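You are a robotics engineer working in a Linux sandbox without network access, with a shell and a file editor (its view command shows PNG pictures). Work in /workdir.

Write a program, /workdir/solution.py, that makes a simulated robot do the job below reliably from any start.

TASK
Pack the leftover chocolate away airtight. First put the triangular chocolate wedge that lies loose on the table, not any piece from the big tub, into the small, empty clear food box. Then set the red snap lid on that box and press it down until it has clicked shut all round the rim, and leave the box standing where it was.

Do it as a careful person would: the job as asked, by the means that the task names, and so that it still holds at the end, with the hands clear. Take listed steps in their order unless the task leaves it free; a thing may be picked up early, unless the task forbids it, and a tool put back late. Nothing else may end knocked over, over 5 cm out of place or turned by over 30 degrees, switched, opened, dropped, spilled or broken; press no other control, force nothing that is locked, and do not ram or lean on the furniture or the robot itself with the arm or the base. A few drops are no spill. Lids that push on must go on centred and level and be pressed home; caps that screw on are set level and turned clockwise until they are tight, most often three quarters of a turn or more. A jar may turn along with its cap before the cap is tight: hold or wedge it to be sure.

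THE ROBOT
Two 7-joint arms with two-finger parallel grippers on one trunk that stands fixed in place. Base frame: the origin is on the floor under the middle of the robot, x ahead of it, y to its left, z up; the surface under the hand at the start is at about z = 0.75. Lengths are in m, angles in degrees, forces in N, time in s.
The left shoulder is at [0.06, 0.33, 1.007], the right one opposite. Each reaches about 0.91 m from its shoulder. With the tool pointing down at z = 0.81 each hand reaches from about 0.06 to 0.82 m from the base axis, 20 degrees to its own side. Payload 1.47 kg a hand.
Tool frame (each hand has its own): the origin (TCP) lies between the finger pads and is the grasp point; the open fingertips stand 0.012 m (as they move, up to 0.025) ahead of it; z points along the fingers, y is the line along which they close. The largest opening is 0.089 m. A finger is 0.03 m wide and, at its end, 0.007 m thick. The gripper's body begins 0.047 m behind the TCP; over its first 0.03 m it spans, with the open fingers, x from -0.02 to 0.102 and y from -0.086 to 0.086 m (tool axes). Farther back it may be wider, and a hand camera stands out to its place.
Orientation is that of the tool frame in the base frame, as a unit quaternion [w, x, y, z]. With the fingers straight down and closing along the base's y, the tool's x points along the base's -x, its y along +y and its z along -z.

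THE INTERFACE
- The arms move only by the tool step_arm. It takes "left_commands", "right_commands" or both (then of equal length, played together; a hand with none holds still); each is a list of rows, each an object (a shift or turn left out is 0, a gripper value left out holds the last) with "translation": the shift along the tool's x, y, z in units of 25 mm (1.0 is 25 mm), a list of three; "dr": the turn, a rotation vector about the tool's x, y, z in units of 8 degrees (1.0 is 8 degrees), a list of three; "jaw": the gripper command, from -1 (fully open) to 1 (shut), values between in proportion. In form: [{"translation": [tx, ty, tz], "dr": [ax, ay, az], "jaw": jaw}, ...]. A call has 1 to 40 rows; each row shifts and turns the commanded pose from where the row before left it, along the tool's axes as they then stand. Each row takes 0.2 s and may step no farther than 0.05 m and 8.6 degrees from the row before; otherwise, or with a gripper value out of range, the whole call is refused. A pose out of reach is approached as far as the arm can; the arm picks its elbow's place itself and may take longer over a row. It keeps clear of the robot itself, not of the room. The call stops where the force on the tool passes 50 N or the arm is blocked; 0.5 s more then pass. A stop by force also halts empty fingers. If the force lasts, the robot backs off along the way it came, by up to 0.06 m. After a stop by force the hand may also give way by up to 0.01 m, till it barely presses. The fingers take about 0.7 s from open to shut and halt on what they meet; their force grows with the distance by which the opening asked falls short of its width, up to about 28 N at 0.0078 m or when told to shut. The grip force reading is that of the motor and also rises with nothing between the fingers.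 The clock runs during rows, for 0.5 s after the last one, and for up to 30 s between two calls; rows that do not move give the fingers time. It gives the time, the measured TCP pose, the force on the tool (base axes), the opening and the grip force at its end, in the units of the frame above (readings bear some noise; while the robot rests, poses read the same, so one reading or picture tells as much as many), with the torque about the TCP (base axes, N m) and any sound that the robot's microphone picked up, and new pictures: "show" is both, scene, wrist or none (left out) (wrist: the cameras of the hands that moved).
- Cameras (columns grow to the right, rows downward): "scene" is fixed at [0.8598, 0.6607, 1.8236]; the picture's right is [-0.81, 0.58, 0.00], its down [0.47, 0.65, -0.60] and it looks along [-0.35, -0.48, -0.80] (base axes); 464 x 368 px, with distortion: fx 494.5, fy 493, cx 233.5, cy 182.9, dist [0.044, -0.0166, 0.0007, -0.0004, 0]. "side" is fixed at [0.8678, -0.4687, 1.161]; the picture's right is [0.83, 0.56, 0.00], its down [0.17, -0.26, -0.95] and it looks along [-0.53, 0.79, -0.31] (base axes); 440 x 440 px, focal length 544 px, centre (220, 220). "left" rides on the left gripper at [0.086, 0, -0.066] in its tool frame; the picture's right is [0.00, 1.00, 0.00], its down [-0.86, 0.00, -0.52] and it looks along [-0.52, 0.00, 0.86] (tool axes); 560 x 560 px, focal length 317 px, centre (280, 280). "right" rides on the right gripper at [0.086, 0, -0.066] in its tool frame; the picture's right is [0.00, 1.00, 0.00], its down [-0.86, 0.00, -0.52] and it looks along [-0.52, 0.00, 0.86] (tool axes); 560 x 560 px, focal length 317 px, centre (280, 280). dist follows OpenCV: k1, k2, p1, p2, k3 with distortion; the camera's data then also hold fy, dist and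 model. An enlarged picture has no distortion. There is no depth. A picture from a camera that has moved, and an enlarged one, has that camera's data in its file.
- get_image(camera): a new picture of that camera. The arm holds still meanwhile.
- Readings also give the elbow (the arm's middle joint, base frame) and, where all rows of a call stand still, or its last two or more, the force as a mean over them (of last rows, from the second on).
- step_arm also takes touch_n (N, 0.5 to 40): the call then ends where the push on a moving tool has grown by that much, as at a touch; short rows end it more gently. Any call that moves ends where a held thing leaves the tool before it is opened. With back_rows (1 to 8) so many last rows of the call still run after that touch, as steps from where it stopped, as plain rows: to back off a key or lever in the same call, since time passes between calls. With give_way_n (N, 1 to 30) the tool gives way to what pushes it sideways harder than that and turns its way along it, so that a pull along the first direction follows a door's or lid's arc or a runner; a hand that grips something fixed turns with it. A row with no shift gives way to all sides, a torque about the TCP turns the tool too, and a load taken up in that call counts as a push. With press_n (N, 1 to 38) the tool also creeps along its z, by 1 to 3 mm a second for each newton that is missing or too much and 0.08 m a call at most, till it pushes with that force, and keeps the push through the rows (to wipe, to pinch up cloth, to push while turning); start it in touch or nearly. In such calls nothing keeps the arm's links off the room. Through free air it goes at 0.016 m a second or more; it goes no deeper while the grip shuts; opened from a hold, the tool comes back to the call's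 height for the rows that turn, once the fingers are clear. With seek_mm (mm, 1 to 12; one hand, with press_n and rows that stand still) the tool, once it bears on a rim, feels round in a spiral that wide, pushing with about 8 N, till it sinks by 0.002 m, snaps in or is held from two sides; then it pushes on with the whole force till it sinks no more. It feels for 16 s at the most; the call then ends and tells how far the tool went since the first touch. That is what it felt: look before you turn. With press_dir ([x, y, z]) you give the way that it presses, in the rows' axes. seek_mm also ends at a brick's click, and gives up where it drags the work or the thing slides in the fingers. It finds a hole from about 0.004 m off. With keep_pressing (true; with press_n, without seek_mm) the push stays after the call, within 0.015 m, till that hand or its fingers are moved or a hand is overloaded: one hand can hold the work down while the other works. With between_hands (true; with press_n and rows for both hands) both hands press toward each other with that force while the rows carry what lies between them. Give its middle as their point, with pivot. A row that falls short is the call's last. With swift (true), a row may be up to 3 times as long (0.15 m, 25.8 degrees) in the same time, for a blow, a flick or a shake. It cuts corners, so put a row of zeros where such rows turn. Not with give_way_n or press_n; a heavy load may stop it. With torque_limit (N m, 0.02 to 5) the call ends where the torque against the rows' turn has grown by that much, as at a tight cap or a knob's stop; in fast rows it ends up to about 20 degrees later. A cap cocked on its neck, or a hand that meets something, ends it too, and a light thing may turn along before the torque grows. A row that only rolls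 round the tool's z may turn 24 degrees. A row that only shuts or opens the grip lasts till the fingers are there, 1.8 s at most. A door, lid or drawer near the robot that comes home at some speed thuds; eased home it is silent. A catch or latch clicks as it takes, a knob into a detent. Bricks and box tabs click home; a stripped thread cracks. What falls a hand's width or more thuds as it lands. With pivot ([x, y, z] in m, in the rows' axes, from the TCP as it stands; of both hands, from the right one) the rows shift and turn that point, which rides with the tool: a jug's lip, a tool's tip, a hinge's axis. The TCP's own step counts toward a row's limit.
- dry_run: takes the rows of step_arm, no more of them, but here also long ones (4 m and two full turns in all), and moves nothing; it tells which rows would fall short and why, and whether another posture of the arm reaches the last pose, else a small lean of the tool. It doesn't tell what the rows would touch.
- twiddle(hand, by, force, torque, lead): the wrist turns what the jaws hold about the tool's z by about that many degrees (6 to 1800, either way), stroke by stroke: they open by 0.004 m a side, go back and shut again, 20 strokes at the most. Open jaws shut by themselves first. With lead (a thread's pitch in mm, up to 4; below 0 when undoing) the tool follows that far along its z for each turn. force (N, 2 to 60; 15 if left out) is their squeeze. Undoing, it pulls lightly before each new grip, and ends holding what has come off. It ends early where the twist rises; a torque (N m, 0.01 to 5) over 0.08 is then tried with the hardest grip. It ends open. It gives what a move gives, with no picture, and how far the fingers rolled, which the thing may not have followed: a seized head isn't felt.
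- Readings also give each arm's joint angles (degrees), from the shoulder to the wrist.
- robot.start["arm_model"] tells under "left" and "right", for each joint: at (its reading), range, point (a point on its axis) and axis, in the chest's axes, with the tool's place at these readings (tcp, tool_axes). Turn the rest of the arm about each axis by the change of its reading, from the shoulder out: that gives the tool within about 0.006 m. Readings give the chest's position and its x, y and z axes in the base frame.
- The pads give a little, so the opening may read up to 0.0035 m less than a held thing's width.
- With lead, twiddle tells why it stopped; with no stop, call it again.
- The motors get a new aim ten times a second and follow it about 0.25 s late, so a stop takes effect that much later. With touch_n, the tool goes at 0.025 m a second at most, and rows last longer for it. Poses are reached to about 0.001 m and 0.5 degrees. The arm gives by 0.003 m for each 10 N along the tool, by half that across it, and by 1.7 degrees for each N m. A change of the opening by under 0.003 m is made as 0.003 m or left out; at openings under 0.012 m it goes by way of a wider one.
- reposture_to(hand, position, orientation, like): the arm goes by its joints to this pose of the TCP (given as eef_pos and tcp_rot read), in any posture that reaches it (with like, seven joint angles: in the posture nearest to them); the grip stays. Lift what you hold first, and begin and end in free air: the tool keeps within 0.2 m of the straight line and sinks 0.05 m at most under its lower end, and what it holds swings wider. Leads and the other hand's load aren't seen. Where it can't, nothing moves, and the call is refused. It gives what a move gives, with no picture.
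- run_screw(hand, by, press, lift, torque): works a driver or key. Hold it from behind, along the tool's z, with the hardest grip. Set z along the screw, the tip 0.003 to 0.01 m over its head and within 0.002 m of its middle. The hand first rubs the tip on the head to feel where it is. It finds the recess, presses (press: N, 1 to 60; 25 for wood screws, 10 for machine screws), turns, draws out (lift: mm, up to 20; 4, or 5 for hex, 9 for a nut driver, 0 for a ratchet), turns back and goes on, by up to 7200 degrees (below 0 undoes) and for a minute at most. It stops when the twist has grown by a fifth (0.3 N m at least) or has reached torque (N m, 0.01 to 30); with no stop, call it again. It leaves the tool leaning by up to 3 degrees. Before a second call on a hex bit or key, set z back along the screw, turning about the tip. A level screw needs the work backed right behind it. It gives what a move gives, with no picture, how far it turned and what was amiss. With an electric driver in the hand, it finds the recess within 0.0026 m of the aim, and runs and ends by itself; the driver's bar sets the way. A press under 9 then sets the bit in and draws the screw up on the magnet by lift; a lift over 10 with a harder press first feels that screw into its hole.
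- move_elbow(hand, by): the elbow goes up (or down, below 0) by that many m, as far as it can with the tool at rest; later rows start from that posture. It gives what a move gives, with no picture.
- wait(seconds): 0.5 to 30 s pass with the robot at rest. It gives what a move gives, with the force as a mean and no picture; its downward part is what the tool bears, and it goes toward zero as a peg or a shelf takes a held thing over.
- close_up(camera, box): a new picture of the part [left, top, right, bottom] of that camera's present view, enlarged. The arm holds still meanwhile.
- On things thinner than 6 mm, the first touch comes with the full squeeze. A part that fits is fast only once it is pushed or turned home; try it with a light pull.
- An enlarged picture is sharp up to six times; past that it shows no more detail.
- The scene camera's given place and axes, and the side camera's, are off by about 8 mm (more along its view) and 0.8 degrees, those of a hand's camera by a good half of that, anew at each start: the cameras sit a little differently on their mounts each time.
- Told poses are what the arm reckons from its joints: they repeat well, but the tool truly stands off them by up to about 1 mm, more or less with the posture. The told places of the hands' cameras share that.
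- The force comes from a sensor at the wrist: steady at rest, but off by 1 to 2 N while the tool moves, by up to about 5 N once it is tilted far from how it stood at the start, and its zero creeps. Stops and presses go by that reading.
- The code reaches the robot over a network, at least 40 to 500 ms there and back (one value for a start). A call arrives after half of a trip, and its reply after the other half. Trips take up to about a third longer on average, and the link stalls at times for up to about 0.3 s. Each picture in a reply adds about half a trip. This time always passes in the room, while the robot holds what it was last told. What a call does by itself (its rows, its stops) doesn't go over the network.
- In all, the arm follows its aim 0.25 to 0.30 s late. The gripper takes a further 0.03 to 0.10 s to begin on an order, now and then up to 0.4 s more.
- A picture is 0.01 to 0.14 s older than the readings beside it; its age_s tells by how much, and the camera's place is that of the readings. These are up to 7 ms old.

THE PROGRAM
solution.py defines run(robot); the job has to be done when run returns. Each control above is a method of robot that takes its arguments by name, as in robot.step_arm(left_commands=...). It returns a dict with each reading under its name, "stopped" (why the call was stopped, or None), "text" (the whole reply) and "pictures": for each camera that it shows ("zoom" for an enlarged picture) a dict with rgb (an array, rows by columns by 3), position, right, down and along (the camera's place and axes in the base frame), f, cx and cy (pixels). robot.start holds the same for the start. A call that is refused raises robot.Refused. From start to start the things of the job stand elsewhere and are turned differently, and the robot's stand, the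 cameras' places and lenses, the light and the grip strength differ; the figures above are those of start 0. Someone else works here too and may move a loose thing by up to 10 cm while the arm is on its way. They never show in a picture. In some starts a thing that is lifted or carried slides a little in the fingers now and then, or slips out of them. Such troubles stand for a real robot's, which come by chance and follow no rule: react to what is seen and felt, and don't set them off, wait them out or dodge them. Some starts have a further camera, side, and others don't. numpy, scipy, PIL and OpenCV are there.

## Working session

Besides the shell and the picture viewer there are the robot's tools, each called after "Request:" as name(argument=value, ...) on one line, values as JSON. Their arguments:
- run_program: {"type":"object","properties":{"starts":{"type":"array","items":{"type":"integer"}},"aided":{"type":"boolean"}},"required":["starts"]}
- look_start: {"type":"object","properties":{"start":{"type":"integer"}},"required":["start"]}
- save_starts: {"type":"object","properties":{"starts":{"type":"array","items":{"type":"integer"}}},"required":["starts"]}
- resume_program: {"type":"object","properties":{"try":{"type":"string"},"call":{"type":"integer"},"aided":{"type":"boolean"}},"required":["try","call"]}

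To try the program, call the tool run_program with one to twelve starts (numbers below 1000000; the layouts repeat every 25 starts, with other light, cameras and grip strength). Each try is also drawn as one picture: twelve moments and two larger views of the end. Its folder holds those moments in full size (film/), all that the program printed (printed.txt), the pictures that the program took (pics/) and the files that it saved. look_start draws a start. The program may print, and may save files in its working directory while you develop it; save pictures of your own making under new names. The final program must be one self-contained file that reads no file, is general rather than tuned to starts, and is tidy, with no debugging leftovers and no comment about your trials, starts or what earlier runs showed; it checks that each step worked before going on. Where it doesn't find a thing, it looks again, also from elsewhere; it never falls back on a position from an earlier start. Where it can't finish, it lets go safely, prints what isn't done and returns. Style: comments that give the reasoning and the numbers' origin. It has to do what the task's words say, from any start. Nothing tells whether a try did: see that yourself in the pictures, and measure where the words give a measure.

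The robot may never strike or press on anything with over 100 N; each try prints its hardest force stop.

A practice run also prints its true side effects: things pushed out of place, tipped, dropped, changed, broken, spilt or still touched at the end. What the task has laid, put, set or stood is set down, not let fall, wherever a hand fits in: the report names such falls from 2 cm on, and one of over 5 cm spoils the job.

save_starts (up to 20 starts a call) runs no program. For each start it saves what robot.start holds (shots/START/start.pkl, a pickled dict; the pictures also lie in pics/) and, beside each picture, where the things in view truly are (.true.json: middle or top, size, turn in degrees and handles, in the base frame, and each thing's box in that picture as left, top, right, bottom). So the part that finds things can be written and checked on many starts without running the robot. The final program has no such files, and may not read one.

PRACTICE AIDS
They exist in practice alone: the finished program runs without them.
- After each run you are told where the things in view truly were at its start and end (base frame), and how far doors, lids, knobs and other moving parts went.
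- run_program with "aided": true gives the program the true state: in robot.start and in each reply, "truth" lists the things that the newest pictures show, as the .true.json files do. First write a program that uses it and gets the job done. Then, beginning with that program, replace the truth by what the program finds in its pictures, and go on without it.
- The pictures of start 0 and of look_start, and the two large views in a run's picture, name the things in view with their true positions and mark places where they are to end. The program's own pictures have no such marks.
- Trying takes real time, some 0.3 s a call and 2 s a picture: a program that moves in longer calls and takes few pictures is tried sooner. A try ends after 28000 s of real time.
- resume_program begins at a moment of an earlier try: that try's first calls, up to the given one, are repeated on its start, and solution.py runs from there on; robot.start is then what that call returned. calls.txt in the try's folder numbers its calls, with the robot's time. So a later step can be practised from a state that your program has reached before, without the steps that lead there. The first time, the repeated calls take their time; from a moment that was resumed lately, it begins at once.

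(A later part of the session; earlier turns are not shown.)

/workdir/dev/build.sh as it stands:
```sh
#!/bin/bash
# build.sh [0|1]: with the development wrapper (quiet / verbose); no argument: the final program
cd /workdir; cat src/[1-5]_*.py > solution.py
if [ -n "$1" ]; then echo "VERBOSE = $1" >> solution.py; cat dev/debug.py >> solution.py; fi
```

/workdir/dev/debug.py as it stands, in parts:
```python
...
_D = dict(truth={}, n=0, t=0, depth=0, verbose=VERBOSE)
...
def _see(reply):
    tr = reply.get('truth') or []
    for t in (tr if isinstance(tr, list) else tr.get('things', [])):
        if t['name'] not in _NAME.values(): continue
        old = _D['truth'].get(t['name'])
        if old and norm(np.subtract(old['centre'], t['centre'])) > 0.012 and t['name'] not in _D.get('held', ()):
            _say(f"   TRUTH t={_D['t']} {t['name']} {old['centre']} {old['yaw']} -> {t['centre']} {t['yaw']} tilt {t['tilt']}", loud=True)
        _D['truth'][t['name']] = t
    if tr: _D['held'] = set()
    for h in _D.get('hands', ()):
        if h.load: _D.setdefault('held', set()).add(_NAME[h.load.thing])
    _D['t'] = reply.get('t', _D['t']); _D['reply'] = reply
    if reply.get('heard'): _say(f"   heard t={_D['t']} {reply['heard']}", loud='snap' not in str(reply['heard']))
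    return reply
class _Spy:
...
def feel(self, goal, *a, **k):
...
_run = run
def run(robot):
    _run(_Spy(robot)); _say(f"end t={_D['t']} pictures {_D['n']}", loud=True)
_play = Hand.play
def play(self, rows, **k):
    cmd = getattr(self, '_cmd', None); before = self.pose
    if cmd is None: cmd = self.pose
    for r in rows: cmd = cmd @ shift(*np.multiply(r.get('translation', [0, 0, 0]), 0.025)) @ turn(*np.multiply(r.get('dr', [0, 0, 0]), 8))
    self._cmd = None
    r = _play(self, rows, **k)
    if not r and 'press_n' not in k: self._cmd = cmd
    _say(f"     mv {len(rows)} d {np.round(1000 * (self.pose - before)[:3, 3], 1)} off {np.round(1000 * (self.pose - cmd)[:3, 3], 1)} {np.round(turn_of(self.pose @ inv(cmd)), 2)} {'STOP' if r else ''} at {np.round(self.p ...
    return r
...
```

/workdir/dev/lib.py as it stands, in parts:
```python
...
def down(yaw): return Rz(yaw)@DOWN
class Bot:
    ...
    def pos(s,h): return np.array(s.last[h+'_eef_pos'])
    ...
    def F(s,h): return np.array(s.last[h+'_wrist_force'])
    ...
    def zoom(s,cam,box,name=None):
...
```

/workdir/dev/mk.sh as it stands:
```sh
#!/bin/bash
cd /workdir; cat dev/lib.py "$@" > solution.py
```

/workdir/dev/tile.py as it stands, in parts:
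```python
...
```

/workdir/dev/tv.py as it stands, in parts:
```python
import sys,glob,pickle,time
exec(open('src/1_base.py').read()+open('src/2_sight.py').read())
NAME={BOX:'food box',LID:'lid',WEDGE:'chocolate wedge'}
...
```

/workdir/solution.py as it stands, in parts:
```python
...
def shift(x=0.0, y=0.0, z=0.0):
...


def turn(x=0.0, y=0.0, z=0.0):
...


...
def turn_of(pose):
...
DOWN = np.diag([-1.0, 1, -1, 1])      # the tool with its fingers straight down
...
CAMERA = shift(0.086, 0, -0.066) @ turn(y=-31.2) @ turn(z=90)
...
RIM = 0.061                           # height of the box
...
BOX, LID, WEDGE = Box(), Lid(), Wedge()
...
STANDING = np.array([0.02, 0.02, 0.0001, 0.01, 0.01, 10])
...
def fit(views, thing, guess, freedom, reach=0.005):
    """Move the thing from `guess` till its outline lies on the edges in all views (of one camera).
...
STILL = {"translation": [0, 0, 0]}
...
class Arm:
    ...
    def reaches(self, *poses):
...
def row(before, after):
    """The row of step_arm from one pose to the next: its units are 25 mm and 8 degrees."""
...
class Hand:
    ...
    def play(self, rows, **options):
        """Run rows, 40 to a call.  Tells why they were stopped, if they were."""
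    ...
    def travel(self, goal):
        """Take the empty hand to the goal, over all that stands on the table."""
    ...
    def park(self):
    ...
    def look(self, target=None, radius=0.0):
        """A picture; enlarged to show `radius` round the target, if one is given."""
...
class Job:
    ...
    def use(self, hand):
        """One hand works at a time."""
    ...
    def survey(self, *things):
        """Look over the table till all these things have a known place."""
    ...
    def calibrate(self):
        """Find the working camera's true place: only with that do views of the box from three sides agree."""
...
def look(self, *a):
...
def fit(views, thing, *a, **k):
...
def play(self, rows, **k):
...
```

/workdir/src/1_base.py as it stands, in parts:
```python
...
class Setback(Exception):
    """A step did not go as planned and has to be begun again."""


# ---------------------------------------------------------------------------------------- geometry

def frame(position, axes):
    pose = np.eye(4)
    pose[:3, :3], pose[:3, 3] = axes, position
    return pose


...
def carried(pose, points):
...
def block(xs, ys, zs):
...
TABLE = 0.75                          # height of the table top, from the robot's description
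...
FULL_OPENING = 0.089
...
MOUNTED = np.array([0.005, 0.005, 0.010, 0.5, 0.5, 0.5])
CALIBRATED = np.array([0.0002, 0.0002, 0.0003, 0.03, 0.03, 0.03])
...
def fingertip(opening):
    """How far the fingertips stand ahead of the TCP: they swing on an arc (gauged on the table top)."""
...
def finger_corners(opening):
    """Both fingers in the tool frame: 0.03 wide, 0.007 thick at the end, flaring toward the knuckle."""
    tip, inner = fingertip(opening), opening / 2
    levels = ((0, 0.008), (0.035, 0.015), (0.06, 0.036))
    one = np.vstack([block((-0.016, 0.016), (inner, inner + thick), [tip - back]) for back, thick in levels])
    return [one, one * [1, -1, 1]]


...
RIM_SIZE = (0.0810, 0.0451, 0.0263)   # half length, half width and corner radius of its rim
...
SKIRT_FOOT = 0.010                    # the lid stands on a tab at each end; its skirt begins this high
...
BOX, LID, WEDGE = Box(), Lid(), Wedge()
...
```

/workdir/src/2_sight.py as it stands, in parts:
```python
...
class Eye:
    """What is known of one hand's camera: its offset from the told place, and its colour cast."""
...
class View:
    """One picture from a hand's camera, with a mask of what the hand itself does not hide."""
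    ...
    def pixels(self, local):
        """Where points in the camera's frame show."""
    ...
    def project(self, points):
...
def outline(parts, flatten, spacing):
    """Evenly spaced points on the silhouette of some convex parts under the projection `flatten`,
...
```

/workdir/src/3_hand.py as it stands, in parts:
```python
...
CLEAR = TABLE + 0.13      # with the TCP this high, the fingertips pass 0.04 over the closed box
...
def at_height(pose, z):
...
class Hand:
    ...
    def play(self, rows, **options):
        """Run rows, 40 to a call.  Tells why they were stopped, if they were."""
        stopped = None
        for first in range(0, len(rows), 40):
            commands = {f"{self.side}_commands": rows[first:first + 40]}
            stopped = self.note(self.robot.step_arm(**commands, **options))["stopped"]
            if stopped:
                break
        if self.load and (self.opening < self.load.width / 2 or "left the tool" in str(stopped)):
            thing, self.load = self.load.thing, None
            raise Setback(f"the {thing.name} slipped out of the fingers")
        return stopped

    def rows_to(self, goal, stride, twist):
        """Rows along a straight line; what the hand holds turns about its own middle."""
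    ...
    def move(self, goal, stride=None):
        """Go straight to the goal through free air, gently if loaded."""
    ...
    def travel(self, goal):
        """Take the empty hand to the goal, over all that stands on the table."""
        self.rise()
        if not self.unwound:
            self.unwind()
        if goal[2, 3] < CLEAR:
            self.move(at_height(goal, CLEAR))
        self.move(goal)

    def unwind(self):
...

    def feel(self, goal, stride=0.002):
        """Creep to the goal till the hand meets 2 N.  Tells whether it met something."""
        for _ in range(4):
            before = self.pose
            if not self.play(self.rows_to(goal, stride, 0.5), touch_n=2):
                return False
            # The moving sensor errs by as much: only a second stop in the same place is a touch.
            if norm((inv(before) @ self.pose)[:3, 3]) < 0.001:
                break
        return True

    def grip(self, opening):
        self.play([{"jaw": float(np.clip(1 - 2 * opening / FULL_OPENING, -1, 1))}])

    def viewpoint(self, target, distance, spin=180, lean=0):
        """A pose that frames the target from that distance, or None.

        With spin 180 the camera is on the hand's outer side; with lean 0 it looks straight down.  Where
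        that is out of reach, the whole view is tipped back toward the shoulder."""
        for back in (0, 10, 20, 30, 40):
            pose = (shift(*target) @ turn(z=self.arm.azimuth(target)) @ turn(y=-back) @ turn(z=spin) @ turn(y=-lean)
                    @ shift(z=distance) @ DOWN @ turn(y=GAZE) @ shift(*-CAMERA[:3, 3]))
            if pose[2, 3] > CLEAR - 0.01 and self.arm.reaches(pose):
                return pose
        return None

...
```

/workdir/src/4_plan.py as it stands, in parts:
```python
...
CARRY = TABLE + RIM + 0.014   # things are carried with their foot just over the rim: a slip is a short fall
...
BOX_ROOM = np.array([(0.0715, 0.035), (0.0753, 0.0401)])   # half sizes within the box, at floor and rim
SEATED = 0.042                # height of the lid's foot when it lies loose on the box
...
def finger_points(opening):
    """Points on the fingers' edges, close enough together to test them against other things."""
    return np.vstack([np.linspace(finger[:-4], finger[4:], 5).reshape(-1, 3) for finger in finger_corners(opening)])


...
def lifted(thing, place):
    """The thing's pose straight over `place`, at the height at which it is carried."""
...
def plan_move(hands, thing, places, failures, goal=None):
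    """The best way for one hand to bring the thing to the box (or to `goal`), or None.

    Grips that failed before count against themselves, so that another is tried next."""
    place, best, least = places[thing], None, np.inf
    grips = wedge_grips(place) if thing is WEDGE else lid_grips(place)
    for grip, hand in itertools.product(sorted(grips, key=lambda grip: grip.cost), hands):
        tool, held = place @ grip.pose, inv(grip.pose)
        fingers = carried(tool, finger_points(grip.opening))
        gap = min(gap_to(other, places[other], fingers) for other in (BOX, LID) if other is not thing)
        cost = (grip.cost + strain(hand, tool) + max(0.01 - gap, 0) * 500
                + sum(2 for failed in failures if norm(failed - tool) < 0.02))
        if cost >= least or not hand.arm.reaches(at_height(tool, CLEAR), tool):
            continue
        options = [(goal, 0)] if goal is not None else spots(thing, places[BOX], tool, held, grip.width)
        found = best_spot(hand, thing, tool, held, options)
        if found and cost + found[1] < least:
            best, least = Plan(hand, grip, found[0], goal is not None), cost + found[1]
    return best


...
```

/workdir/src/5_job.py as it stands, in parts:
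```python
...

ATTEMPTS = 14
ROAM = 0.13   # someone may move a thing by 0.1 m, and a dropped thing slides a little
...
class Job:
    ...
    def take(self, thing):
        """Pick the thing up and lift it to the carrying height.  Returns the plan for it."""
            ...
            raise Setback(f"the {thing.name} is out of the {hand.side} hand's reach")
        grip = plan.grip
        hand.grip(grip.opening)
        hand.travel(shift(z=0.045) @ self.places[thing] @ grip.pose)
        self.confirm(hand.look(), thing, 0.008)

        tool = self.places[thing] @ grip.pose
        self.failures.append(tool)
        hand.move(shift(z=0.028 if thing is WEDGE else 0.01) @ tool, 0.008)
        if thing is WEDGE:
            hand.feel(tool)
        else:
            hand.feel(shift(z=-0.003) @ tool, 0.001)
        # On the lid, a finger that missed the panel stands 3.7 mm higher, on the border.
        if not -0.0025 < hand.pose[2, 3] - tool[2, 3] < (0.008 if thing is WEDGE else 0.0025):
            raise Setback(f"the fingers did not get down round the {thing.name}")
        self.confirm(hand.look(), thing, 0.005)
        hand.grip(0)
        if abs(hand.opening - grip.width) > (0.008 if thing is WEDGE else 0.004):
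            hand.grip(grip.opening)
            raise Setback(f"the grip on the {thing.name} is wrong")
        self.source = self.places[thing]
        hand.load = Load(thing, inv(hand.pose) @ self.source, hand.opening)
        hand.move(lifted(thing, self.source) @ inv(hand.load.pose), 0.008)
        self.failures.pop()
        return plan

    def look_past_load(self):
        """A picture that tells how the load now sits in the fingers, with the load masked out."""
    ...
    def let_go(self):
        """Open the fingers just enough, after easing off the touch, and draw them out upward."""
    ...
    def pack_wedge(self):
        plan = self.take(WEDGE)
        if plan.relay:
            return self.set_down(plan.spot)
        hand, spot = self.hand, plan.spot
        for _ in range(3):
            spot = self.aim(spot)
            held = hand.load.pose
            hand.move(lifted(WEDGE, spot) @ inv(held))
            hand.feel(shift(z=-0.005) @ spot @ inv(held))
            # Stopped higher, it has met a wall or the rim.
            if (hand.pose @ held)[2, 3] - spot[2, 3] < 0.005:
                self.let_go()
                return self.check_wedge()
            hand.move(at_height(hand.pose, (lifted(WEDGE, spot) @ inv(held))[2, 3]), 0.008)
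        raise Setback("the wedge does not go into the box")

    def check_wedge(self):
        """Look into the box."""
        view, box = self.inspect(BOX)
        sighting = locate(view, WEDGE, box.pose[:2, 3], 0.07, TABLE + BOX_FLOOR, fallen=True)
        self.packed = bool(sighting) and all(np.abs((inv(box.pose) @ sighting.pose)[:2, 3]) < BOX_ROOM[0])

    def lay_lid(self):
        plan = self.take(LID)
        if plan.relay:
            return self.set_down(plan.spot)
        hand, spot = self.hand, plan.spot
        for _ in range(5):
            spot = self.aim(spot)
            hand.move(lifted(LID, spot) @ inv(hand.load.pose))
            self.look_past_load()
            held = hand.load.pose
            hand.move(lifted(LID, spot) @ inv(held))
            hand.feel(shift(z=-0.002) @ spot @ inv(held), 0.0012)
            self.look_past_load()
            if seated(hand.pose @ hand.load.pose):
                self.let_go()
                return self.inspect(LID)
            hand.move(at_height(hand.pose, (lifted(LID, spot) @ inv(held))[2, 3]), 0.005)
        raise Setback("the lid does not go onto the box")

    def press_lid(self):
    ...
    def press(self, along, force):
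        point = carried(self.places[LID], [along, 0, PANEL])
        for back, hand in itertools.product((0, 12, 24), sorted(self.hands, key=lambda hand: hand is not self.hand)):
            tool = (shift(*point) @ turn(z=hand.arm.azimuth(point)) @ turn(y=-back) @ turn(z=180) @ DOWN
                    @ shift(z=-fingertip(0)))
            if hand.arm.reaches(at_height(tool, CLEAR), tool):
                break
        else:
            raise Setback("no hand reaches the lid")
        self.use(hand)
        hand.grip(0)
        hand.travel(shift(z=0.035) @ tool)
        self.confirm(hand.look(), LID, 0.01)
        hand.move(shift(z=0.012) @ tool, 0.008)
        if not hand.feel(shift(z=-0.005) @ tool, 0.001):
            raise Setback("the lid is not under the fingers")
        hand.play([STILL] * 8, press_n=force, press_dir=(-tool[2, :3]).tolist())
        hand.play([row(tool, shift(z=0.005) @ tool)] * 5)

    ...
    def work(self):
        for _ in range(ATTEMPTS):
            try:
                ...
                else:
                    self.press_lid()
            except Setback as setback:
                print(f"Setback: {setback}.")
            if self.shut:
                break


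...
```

View /workdir/view/a.png

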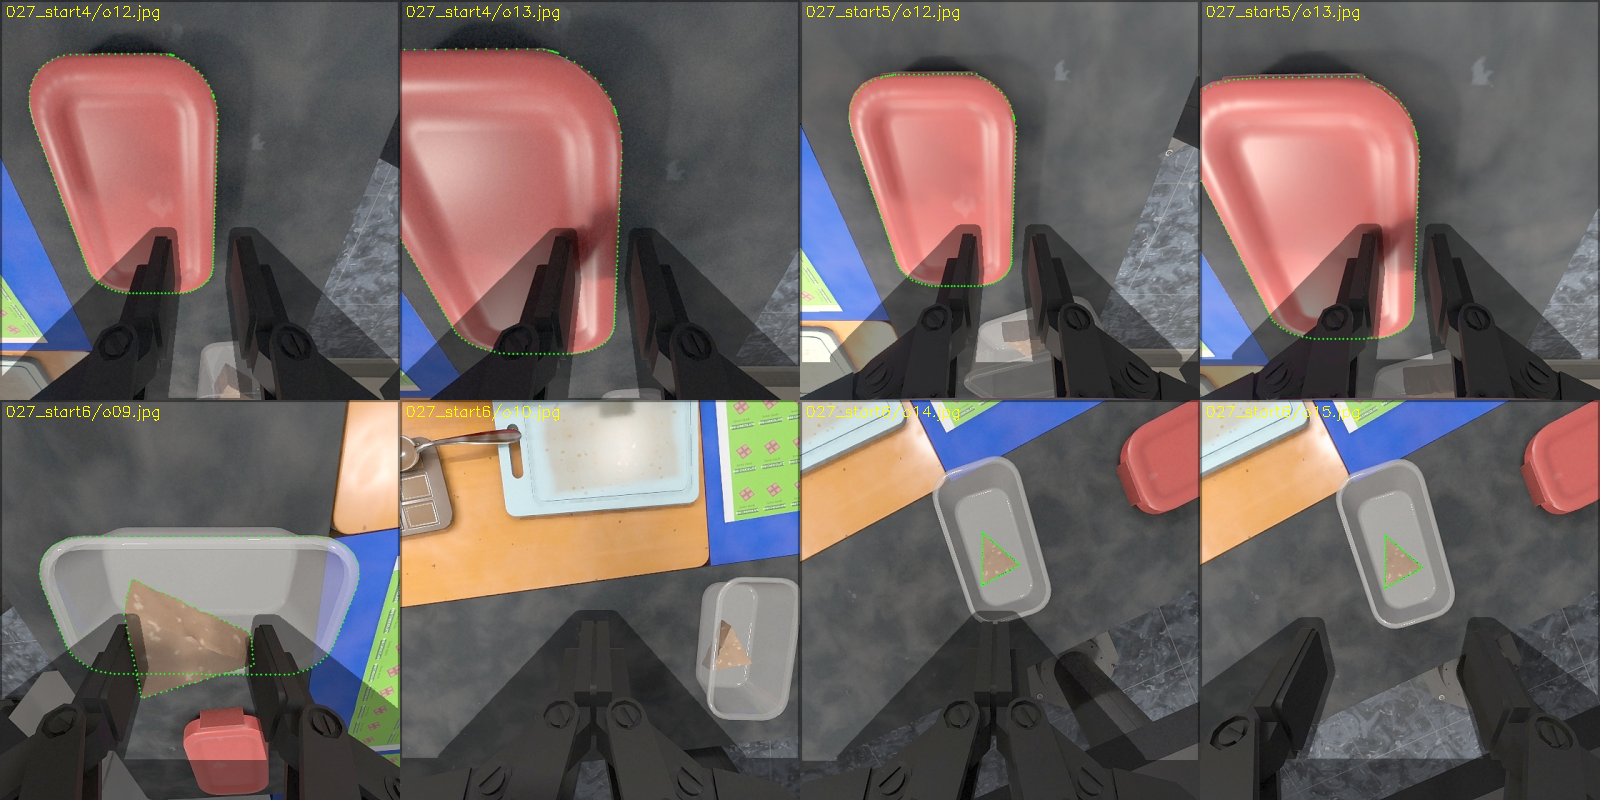

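```bash
cd /workdir && for d in runs/027_start{2,4,5,8}; do echo $d; grep -A12 -h "v.. confirm lid seen 0.[89]" $d/log.txt | grep -E "feel|confirm lid seen 0.[5-7]|SETB|TRUTH.*0.84" | cut -c1-150 | head -12; done; grep -n -B3 -A3 "jaw\": 1.0\|'jaw': 1" runs/027_start5/calls.txt | cut -c1-160 | head -5; sed -n 40,52p runs/027_start5/calls.txt | cut -c1-140; ls runs/027_start5/film runs/027_start4/film; python -c "
import pickle
for s in (2,4,5,8): print(s, list(pickle.load(open(f'shots/{s}/start.pkl','rb'))['pictures']))"
```

```text
runs/027_start2
  feel True t=116.9 z 0.7980 short 2.5 F [-0.3, 0.2, 0.7] w 0.0276
 v16 confirm lid seen 0.68 sup 0.98 col 1.00 at [ 0.6876 -0.2004  0.7493] yaw 90.0 tilt 0.4 err [ 0.7 -0.4 -0.4] 0.0 truetilt 0 
   TRUTH t=118.6 lid [0.689, -0.2, 0.768] -90.0 -> [0.688, -0.201, 0.844] -90.0 tilt 0
  SETBACK t=123.8 after v16 the lid slipped out of the fingers
  feel True t=143.9 z 0.7977 short 2.0 F [-0.1, 0.1, 0.7] w 0.0279
 v19 confirm lid seen 0.67 sup 0.96 col 0.98 at [ 0.6869 -0.1134  0.7494] yaw 96.6 tilt 0.3 err [-0.1  0.6 -0.3] 0.6 truetilt 0 
   TRUTH t=145.6 lid [0.687, -0.114, 0.768] -84.0 -> [0.686, -0.113, 0.844] -83.0 tilt 0
runs/027_start4
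  feel True t=89.2 z 0.7984 short 2.9 F [-0.6, 0.6, 0.8] w 0.0281
 v13 confirm lid seen 0.65 sup 0.96 col 0.97 at [ 0.6003 -0.0875  0.7495] yaw 90.0 tilt 0.1 err [ 0.2 -1.5 -0.2] -0.0 truetilt 0 
  SETBACK t=91.7 after v13 the grip on the lid is wrong
  feel True t=129.4 z 0.7978 short 3.0 F [0.5, 0.1, 1.0] w 0.0276
 v19 confirm lid seen 0.73 sup 0.94 col 1.00 at [ 0.6161 -0.0849  0.7491] yaw 90.4 tilt 0.3 err [ 1.1  1.1 -0.6] 0.4 truetilt 0 
   TRUTH t=130.9 lid [0.617, -0.086, 0.769] -90.0 -> [0.617, -0.087, 0.844] -90.0 tilt 1
runs/027_start5
  feel True t=88.7 z 0.7980 short 3.4 F [-0.5, -0.2, 0.4] w 0.0281
 v13 confirm lid seen 0.75 sup 0.92 col 0.96 at [ 0.6005 -0.0356  0.749 ] yaw 89.9 tilt 0.5 err [ 0.4  1.5 -0.7] -0.1 truetilt 0 
  SETBACK t=91.1 after v13 the grip on the lid is wrong
  feel True t=108.3 z 0.7978 short 3.1 F [-0.3, 0.0, 0.2] w 0.0281
 v16 confirm lid seen 0.75 sup 0.91 col 0.95 at [ 0.6047 -0.0349  0.7491] yaw 91.2 tilt 0.6 err [ 0.5  2.1 -0.6] 0.2 truetilt 0 
  SETBACK t=110.9 after v16 the grip on the lid is wrong
  feel True t=128.2 z 0.7978 short 3.1 F [0.1, 0.3, 0.1] w 0.0281
 v19 confirm lid seen 0.73 sup 0.87 col 0.94 at [ 0.6224 -0.0365  0.7508] yaw 89.4 tilt 2.6 err [0.6 1.8 1.1] 0.4 truetilt 0 
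  SETBACK t=130.6 after v19 the grip on the lid is wrong
  feel True t=149.4 z 0.7980 short 2.6 F [0.0, 0.7, 0.7] w 0.0281
 v22 confirm lid seen 0.72 sup 0.98 col 0.95 at [ 0.6345 -0.0386  0.7494] yaw 87.6 tilt 0.5 err [ 1.6  0.3 -0.3] -0.4 truetilt 0 
   TRUTH t=150.6 lid [0.634, -0.039, 0.768] -92.0 -> [0.634, -0.04, 0.844] -92.0 tilt 0
runs/027_start8
  feel True t=98.0 z 0.7979 short 2.4 F [0.0, 0.2, 0.9] w 0.0283
 v13 confirm lid seen 0.70 sup 0.95 col 0.97 at [ 0.6495 -0.0976  0.7499] yaw 89.7 tilt 0.4 err [-0.5  0.5  0.2] -0.3 truetilt 0 
  SETBACK t=101.0 after v13 the grip on the lid is wrong
  feel True t=120.1 z 0.7982 short 2.6 F [0.3, 0.3, 0.9] w 0.0279
 v16 confirm lid seen 0.68 sup 0.94 col 0.97 at [ 0.6668 -0.0978  0.7497] yaw 89.5 tilt 0.3 err [-0.2  0.3  0. ] -0.5 truetilt 0 
  SETBACK t=122.9 after v16 the grip on the lid is wrong
  feel True t=142.0 z 0.7980 short 2.1 F [0.3, -0.7, 0.9] w 0.0279
 v19 confirm lid seen 0.69 sup 0.97 col 0.97 at [ 0.6753 -0.099   0.7497] yaw 87.9 tilt 0.3 err [0.3 0.1 0. ] -0.1 truetilt 0 
   TRUTH t=143.5 lid [0.676, -0.099, 0.768] -92.0 -> [0.675, -0.099, 0.844] -92.0 tilt 0
  feel True t=200.8 z 0.8397 short 4.2 F [-0.2, 0.2, 0.4] w 0.0
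  feel True t=233.4 z 0.8383 short 4.8 F [0.3, 0.1, 0.5] w 0.0
40 78.6 s step_arm
41 81.6 s step_arm
42 82.8 s step_arm
43 82.9 s get_image
44 84.8 s step_arm
45 87.6 s step_arm
46 88.7 s step_arm
47 88.8 s get_image
48 89.8 s step_arm
49 91.1 s step_arm
50 93.3 s step_arm
51 96.4 s step_arm
52 96.5 s get_image
runs/027_start4/film:
00_0s.png
01_21s.png
02_33s.png
03_54s.png
04_71s.png
05_88s.png
06_103s.png
07_125s.png
08_142s.png
09_170s.png
10_192s.png
11_220s.png

runs/027_start5/film:
00_0s.png
01_22s.png
02_33s.png
03_55s.png
04_77s.png
05_89s.png
06_108s.png
07_124s.png
08_149s.png
09_177s.png
10_200s.png
11_226s.png
2 ['scene', 'right', 'left', 'side']
4 ['scene', 'right', 'left', 'side']
5 ['scene', 'right', 'left', 'side']
8 ['scene', 'right', 'left', 'side']
```

```bash
cd /workdir && grep -n "" runs/027_start4/calls.txt | sed -n 44,52p; cat > dev/e17.py <<'E'
def run(robot):
    b=Bot(robot); h='left'
    def st(n):
        b.zoom(h,[200,260,360,420],n); t=b.truth['lid']; print(n,b.w(h),b.last[h+'_gripper_force'],b.F(h),b.pos(h),t['centre'],t['tilt'])
    st('a0')
    for i,w in enumerate((0.024,0.020,0.0165,0.013,0.0)):
        b.grip(h,w); st('a%d'%(i+1))
E
dev/mk.sh dev/e17.py
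```

```text
44:44 84.7 s step_arm
45:45 87.8 s step_arm
46:46 89.2 s step_arm
47:47 89.3 s get_image
48:48 90.6 s step_arm
49:49 91.7 s step_arm
50:50 93.9 s step_arm
51:51 98.6 s step_arm
52:52 103.5 s step_arm
```

Request:
resume_program(try="027_start4", call=47, aided=true)

```text
start 4: the program ran to its end; ended at 96 s after 11 calls; force stops 0; side effects: food box/cap is still touched; picture: runs/028_start4/film.png
truly, at the start (base frame, m): chocolate wedge middle [0.661, 0.259, 0.761], turned 143.0 degrees; food box middle [0.517, 0.192, 0.78], turned -81.0 degrees; lid middle [0.6, -0.086, 0.768], turned -90.0 degrees
truly, at the end (base frame, m): chocolate wedge middle [0.513, 0.203, 0.765], turned 172.0 degrees; food box middle [0.517, 0.192, 0.78], turned -81.0 degrees; lid middle [0.601, -0.086, 0.768], turned -90.0 degrees; label sheet middle [0.953, -0.016, 0.75], its own corners [[0.751, 0.128, 0.75], [0.757, -0.169, 0.751], [1.155, -0.161, 0.75], [1.149, 0.136, 0.75]], 100% lying open
truly, parts that move: gas knob turns from 0 (shut) to 170 (open) degrees: 0 at the start, 0 to 0 on the way, 0 at the end; cartridge lever slides from 0 (shut) to 34 (open) mm: 34 at the start, 34 to 34 on the way, 34 at the end; cartridge cover turns from 0 (shut) to 100 (open) degrees: -0 at the start, -0 to -0 on the way, -0 at the end
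a0 0.0281 0.1 [-0.8  0.6  0.9] [ 0.5579 -0.0867  0.7984] [0.6, -0.086, 0.768] 0
a1 0.0239 0.2 [-0.4  0.6  0.5] [ 0.558  -0.0867  0.7985] [0.6, -0.086, 0.768] 0
a2 0.02 0.0 [-0.2  0.4  0.4] [ 0.558  -0.0867  0.7986] [0.599, -0.086, 0.768] 0
a3 0.0164 0.2 [-0.7  0.2  0.2] [ 0.5579 -0.0867  0.7987] [0.599, -0.086, 0.768] 0
a4 0.012 7.4 [-0.5  0.2  0.3] [ 0.558  -0.0867  0.7987] [0.601, -0.086, 0.768] 0
a5 0.012 22.7 [-0.6  0.2  0.2] [ 0.558  -0.0867  0.7987] [0.601, -0.086, 0.768] 0
```

```bash
cd /workdir && python dev/tile.py view/a.png 3 450 runs/028_start4/a{0,3,5}.png
```

```text
(no output)
```

View /workdir/view/a.png

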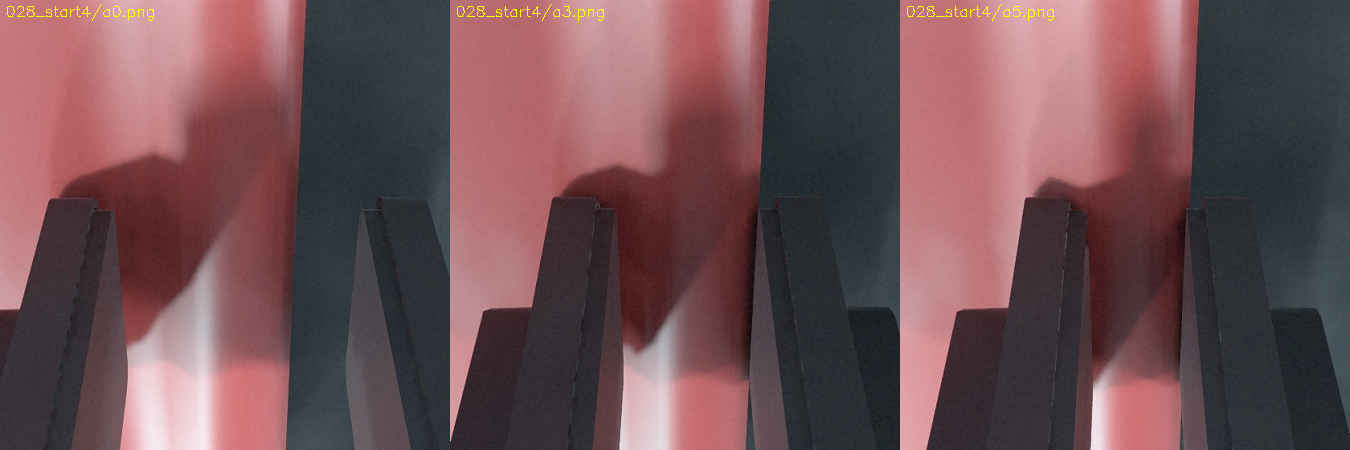

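```bash
cd /workdir && cat > dev/e18.py <<'E'

def run(robot):
    np.set_printoptions(precision=2,suppress=True)
    job=Job(robot); job.survey(BOX); hand=job.hands[1]; job.use(hand); job.calibrate()
    box=job.places[BOX]
    base=box@shift(0,0,RIM+0.1)@turn(z=0)@DOWN
    if not hand.arm.reaches(base): base=base@turn(z=180)
    hand.travel(base); cmd=hand.pose; out=[]
    rng=np.random.default_rng(0); cur=np.zeros(3)
    for k in range(18):
        new=np.array([(0,0.055,0),(0,0,0),(0,0,-0.022)][k%3])+rng.normal(0,0.0005,3)
        d=box[:3,:3]@(new-cur); cur=new; n=int(norm(d)/(0.004 if k%3==2 else 0.015))+1
        hand.play([row(cmd,shift(*d/n)@cmd)]*n+[STILL]); cmd=shift(*d)@cmd
        v=hand.look(); s=fit([v],BOX,box,STANDING)
        true=box@inv(s.pose)@v.told@s.mount@inv(hand.eye.mount)@inv(CAMERA)
        out.append([np.r_[1000*(p-true)[:3,3],turn_of(p@inv(true))] for p in (cmd,hand.pose,v.told@inv(CAMERA))])
    out=np.array(out); out-=out.mean(0)
    for k in range(3): print(k,'mean',*[out[k::3,j].mean(0)[[0,1,5]] for j in range(3)],'sd',*[out[k::3,j].std(0)[[0,1,5]] for j in range(3)])
    hand.park()
E
cat src/[1-5]_*.py dev/e18.py > solution.py
```

```text
(no output)
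```

Request:
run_program(starts=[7,14], aided=true)

```text
start 7: the program ran to its end; ended at 70 s after 52 calls; force stops 0; side effects: none; picture: runs/029_start7/film.png
truly, at the start (base frame, m): chocolate wedge middle [0.677, 0.218, 0.761], turned -1.0 degrees; food box middle [0.524, 0.045, 0.78], turned 93.0 degrees; lid middle [0.495, -0.2, 0.768], turned -90.0 degrees
truly, at the end (base frame, m): chocolate wedge middle [0.677, 0.218, 0.761], turned -1.0 degrees; food box middle [0.524, 0.045, 0.78], turned 93.0 degrees; lid middle [0.495, -0.2, 0.768], turned -90.0 degrees
0 mean [0.03 0.03 0.03] [-0.04  0.06  0.03] [-0.1   0.05  0.02] sd [0.17 0.14 0.01] [0.07 0.11 0.01] [0.15 0.12 0.01]
1 mean [ 0.08 -0.11 -0.03] [ 0.01 -0.05 -0.03] [ 0.03 -0.07 -0.02] sd [0.25 0.24 0.01] [0.09 0.11 0.01] [0.09 0.08 0.01]
2 mean [-0.12  0.07 -0.  ] [ 0.03 -0.01 -0.  ] [ 0.07  0.02 -0.  ] sd [0.37 0.12 0.  ] [0.08 0.13 0.  ] [0.04 0.04 0.01]

start 14: the program ran to its end; ended at 76 s after 52 calls; force stops 0; side effects: none; picture: runs/029_start14/film.png
truly, at the start (base frame, m): chocolate wedge middle [0.631, 0.071, 0.761], turned -144.0 degrees; food box middle [0.491, 0.033, 0.78], turned -104.0 degrees; lid middle [0.532, -0.2, 0.768], turned -90.0 degrees
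truly, at the end (base frame, m): chocolate wedge middle [0.631, 0.071, 0.761], turned -144.0 degrees; food box middle [0.491, 0.033, 0.78], turned -104.0 degrees; lid middle [0.532, -0.2, 0.768], turned -90.0 degrees
0 mean [ 0.06  0.41 -0.01] [ 0.07  0.46 -0.01] [ 0.12  0.54 -0.  ] sd [0.31 0.25 0.01] [0.14 0.08 0.01] [0.12 0.1  0.01]
1 mean [ 0.01 -0.22  0.01] [-0.05 -0.22  0.01] [-0.08 -0.26  0.01] sd [0.18 0.28 0.01] [0.07 0.06 0.01] [0.12 0.11 0.01]
2 mean [-0.08 -0.19  0.  ] [-0.02 -0.24  0.  ] [-0.04 -0.27 -0.  ] sd [0.35 0.26 0.  ] [0.11 0.14 0.  ] [0.11 0.1  0.01]
```

```bash
cd /workdir && cat > dev/ld.py <<'E'
import sys,glob,pickle,time,json
exec(''.join(open(f).read() for f in sorted(glob.glob('/workdir/src/[1-5]_*.py'))))
np.set_printoptions(precision=4,suppress=True)
def load(f):
    d=pickle.load(open(f,'rb')); eye=Eye(); eye.mount,eye.gain=d['mount'],d['gain']; eye.doubt=MOUNTED if d['doubt'][0]>0.001 else CALIBRATED
    return View(eye,d['pic'],d['tool'],d['opening']),d
def show(v): return (255*(np.clip(v.rgb,0,255)[...,::-1]/255)**0.6).astype(np.uint8).copy()
def draw(view,thing,pose,im,col=(0,255,0),mount=None):
    rel=inv(view.camera if mount is None else view.told@mount)@pose
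    P,N=outline(thing.parts,lambda part:view.pixels(carried(rel,part)),0.003)
    for q in view.pixels(carried(rel,P)): cv2.circle(im,tuple(np.round(q).astype(int).tolist()),1,col,-1)
E
cat > dev/fm.py <<'E'
exec(open('dev/ld.py').read())
ims=[]
for f in ('026_start7/v17','026_start7/v09','026_start7/v10'):
    v,d=load(f'runs/{f}.pkl'); im=cv2.resize(show(v),None,fx=2,fy=2); w=d['opening']
    for back,col in ((0,(0,0,255)),(0.02,(0,255,255)),(0.035,(0,255,0)),(0.047,(255,255,0)),(0.06,(255,0,0))):
        for x in (-0.016,0.016):
            for th in (0,0.01,0.02,0.03,0.04):
                q=2*v.project(carried(d['tool'],[x,w/2+th,fingertip(w)-back]))
                cv2.circle(im,tuple(np.round(q).astype(int).tolist()),3,col,-1 if x>0 else 1)
    edge=cv2.Canny(cv2.resize(v.free,None,fx=2,fy=2)*255,10,20); edge[:,560:]=0; im[edge>0]=(255,0,255)
    ims.append(im[560:])
cv2.imwrite('view/a.png',np.vstack(ims))
E
python dev/fm.py
```

```text
(no output)
```

View /workdir/view/a.png

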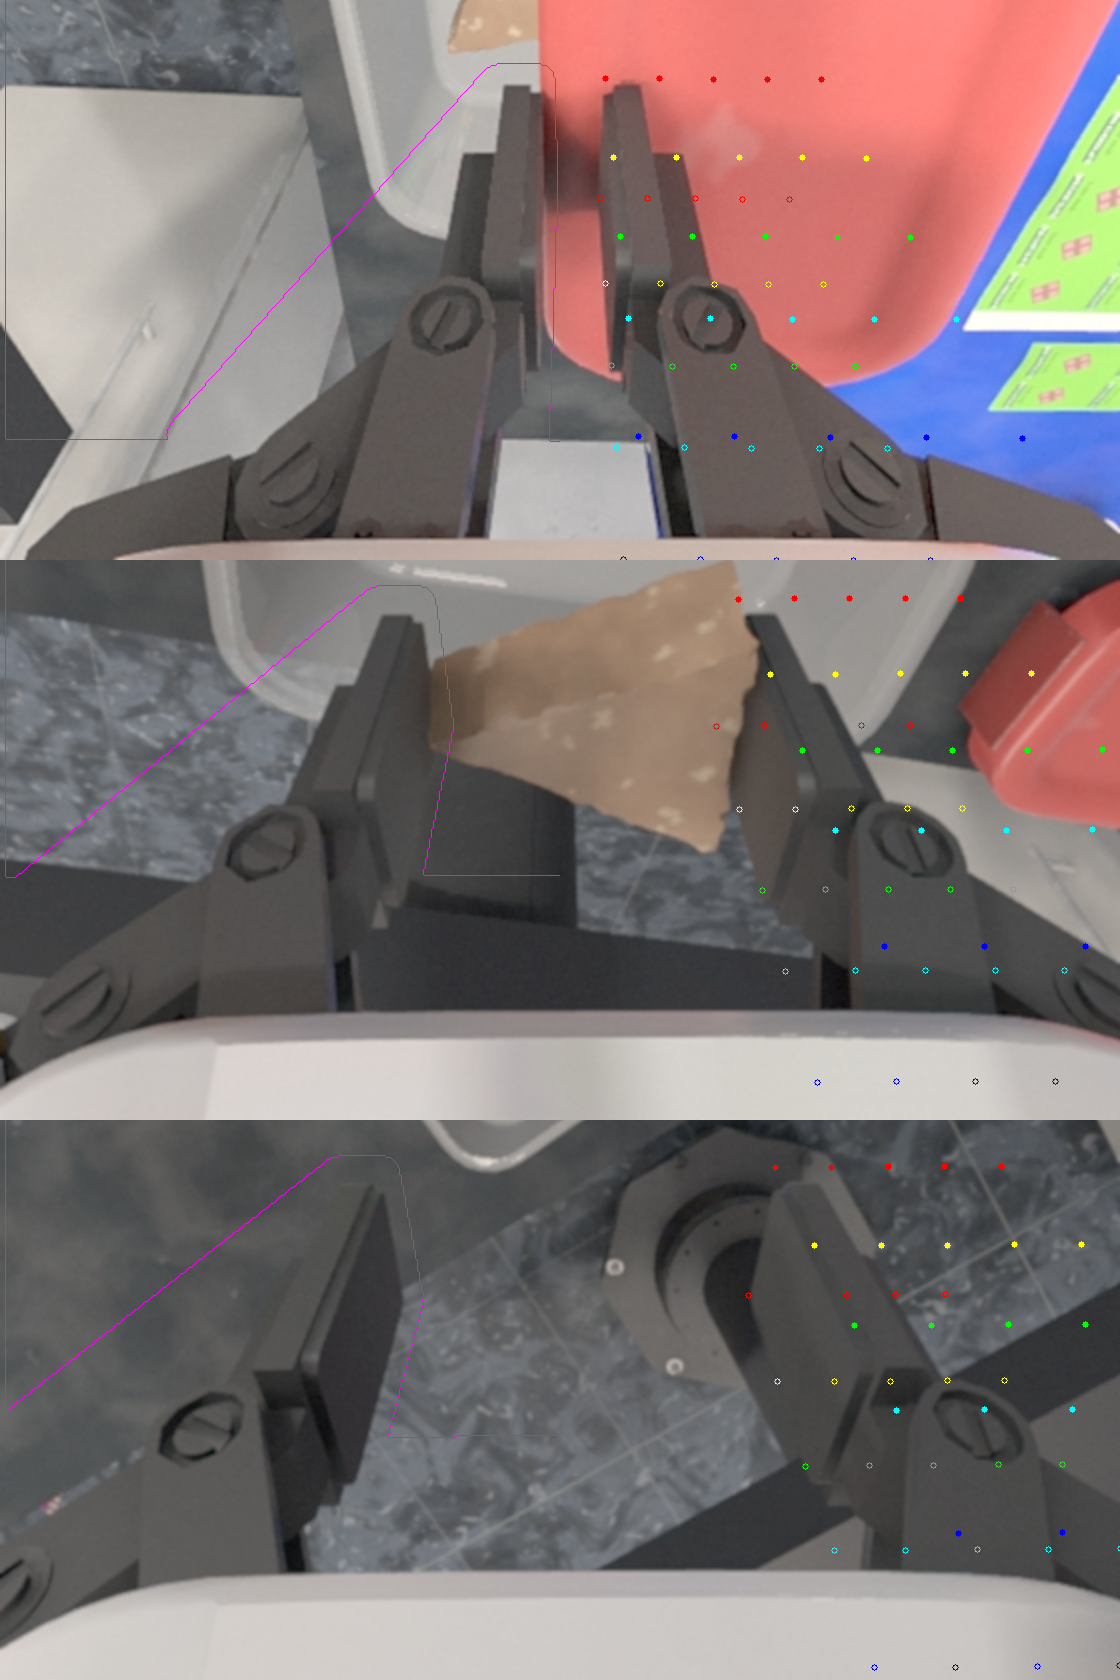

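```bash
cd /workdir && python - <<'E'
def sub(f,*pairs):
    s=open(f).read()
    for a,b in pairs:
        assert a in s,(f,a); s=s.replace(a,b)
    open(f,'w').write(s)
sub('src/1_base.py',('''    """Both fingers in the tool frame: 0.03 wide, 0.007 thick at the end, flaring toward the knuckle."""
    tip, inner = fingertip(opening), opening / 2
    levels = ((0, 0.008), (0.035, 0.015), (0.06, 0.036))
    one = np.vstack([block((-0.016, 0.016), (inner, inner + thick), [tip - back]) for back, thick in levels])
    return [one, one * [1, -1, 1]]
''','''    """The fingers as convex parts in the tool frame: 0.03 wide, and thickening from tip to knuckle."""
    tip, inner = fingertip(opening), opening / 2
    levels = [block((-0.016, 0.016), (inner, inner + thick), [tip - back])
              for back, thick in ((0, 0.008), (0.02, 0.012), (0.047, 0.018), (0.062, 0.034))]
    return [np.vstack(pair) * [1, side, 1] for side in (1, -1) for pair in zip(levels, levels[1:])]
'''),('''    """A step did not go as planned and has to be begun again."""
''','''    """A step did not go as planned and has to be begun again."""


class Slip(Setback):
    """A thing has left the fingers, at about this pose."""

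    def __init__(self, thing, pose):
        super().__init__(f"the {thing.name} slipped out of the fingers")
        self.thing, self.pose = thing, pose
'''))
sub('src/3_hand.py',('''            thing, self.load = self.load.thing, None
            raise Setback(f"the {thing.name} slipped out of the fingers")
''','''            load, self.load = self.load, None
            raise Slip(load.thing, self.pose @ load.pose)
'''),('''        if goal[2, 3] < CLEAR:
            self.move(at_height(goal, CLEAR))
        self.move(goal)
''','''        self.move(at_height(goal, max(goal[2, 3], CLEAR)))
        if goal[2, 3] < CLEAR - 0.002 and self.feel(goal, 0.004):
            raise Setback(f"the {self.side} hand met something on its way down")
'''),('''    def grip(self, opening):
        self.play([{"jaw": float(np.clip(1 - 2 * opening / FULL_OPENING, -1, 1))}])
''','''    def grip(self, *openings):
        """Bring the fingers to these openings in turn, with a short rest at each."""
        jaws = np.clip(1 - 2 * np.array(openings) / FULL_OPENING, -1, 1).tolist()
        self.play([step for jaw in jaws for step in ({"jaw": jaw}, STILL)])
'''),('''    def feel(self, goal, stride=0.002):''','''    def feel(self, goal, stride=0.002, twist=0.5):'''),('self.rows_to(goal, stride, 0.5)','self.rows_to(goal, stride, twist)'),
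('pose[2, 3] > CLEAR - 0.01 and','pose[2, 3] > CLEAR and'))
sub('src/4_plan.py',("np.linspace(finger[:-4], finger[4:], 5).reshape(-1, 3) for finger in","np.linspace(part[:4], part[4:], 4).reshape(-1, 3) for part in"),
("        if cost >= least or not hand.arm","        if cost >= least or gap < 0.003 or not hand.arm"))
sub('src/5_job.py',('''        hand.move(shift(z=0.028 if thing is WEDGE else 0.01) @ tool, 0.008)
        if thing is WEDGE:
            hand.feel(tool)
        else:
            hand.feel(shift(z=-0.003) @ tool, 0.001)
''','''        if thing is WEDGE:
            hand.feel(tool)
        elif not hand.feel(shift(z=0.007) @ tool, 0.004):
            hand.feel(shift(z=-0.003) @ tool, 0.001)
'''),('''        hand.grip(0)
        if abs(hand.opening - grip.width)''','''        # Shut in one go, the fingers would flick the light lid's shallow border out from between them.
        hand.grip(*np.linspace(grip.opening, grip.width + 0.001, 5)[1:], 0)
        if abs(hand.opening - grip.width)'''),
('''        plan = self.take(WEDGE)
        if plan.relay:''','''        if self.source is not None and self.check_wedge():
            return
        plan = self.take(WEDGE)
        if plan.relay:'''),
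('''            # Stopped higher, it has met a wall or the rim.
            if (hand.pose @ held)[2, 3] - spot[2, 3] < 0.005:
                self.let_go()
                return self.check_wedge()
''','''            # It meets the floor early if it has slid down the pads, by 0.019 at the most; stopped
            # higher than that, it has met the rim.
            if (hand.pose @ held)[2, 3] - spot[2, 3] < 0.019:
                return self.let_go()
'''),('''        """Look into the box."""
        view, box''','''        """Look whether the wedge lies in the box."""
        self.survey(BOX)
        view, box'''),('''< BOX_ROOM[0])
''','''< BOX_ROOM[0])
        return self.packed
'''),('''            hand.move(lifted(LID, spot) @ inv(hand.load.pose))
            self.look_past_load()
            held = hand.load.pose
            hand.move(lifted(LID, spot) @ inv(held))
            hand.feel(shift(z=-0.002) @ spot @ inv(held), 0.0012)
            self.look_past_load()
''','''            self.hook_on(spot)
            self.look_past_load()
'''),('''            hand.move(at_height(hand.pose, (lifted(LID, spot) @ inv(held))[2, 3]), 0.005)
        raise Setback("the lid does not go onto the box")
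''','''            hand.move(at_height(hand.pose, (lifted(LID, spot) @ inv(hand.load.pose))[2, 3]), 0.005)
        raise Setback("the lid does not go onto the box")

    def hook_on(self, spot):
        """Lay the lid on as one does by hand: hook the pinched side over the rim, pull it home, which
        squares the light box up with it, then let the far side down.  This allows for 2 mm of error."""
        hand, held = self.hand, self.hand.load.pose
        side = np.sign(inv(held)[1, 3])
        hinge = shift(0, side * RIM_SIZE[1], SKIRT_FOOT)

        def tool(outward, height, roll):
            return spot @ shift(0, side * outward, height) @ hinge @ turn(x=-side * roll) @ inv(hinge) @ inv(held)

        # Seated, the skirt overlaps the rim by 9 mm; 6 mm higher it hooks by 3 mm.
        hand.move(tool(0.002, CARRY - TABLE - SEATED, 7))
        for pose in (tool(0.002, 0.012, 7), tool(0.002, 0.006, 7), tool(-0.0012, 0.006, 7), tool(-0.001, 0.005, 0),
                     tool(-0.0006, -0.002, 0)):
            if hand.feel(pose, 0.002 if pose[2, 3] < hand.pose[2, 3] - 0.015 else 0.0012, 1):
                break
'''),('''        hand.move(shift(z=0.012) @ tool, 0.008)
        if not hand.feel(shift(z=-0.005) @ tool, 0.001):''','''        if hand.feel(shift(z=0.006) @ tool, 0.004) or not hand.feel(shift(z=-0.005) @ tool, 0.001):'''),
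('''            except Setback as setback:
                print(f"Setback: {setback}.")
''','''            except Setback as setback:
                print(f"Setback: {setback}.")
                if isinstance(setback, Slip):
                    self.places[setback.thing], self.fallen = at_height(setback.pose, TABLE), True
'''),("ATTEMPTS = 14","ATTEMPTS = 20"))
sub('dev/debug.py',("""    if tr: _D['held'] = set()
""","""    if tr and not any(h.opening < 0.07 and h.pose[2, 3] < 0.83 for h in _D.get('hands', ())): _D['held'] = set()
"""),("""t['name'] not in _D.get('held', ()):""","""t['name'] not in _D.get('held', ()) and not (t['centre'][2] > old['centre'][2] + 0.05):"""),
("""    _run(_Spy(robot));""","""    global print
    _p = print
    print = lambda *a, **k: None if str(a[0]).startswith('Setback') else _p(*a, **k)
    try: _run(_Spy(robot))
    except Exception: _p(traceback.format_exc()[-600:])
   """),("""' if r else ''} at {np.round(self.pose[:3, 3], 4)}")""","""' if r else ''} at {np.round(self.pose[:3, 3], 4)} w {self.opening} t {_D['t']}")"""))
E
tail -32 dev/debug.py | head -16; dev/build.sh 0; python -c "exec(open('solution.py').read())"; rm -f log.txt
```

```text
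def _si(self, *a):
    _Setback_init(self, *a); _say(f"  SETBACK t={_D['t']} after v{_D['n']}", *a, loud=True)
Setback.__init__ = _si
for _name in ('take', 'let_go', 'press', 'set_down'):
    def _wrap(f, name):
        def g(self, *a, **k):
            _say(f"{name} t={_D['t']} {self.hand.side}", *[getattr(x, 'name', x) for x in a if not isinstance(x, np.ndarray)]); return f(self, *a, **k)
        return g
    setattr(Job, _name, _wrap(getattr(Job, _name), _name))
_run = run
def run(robot):
    global print
    _p = print
    print = lambda *a, **k: None if str(a[0]).startswith('Setback') else _p(*a, **k)
    try: _run(_Spy(robot))
    except Exception: _p(traceback.format_exc()[-600:])
```

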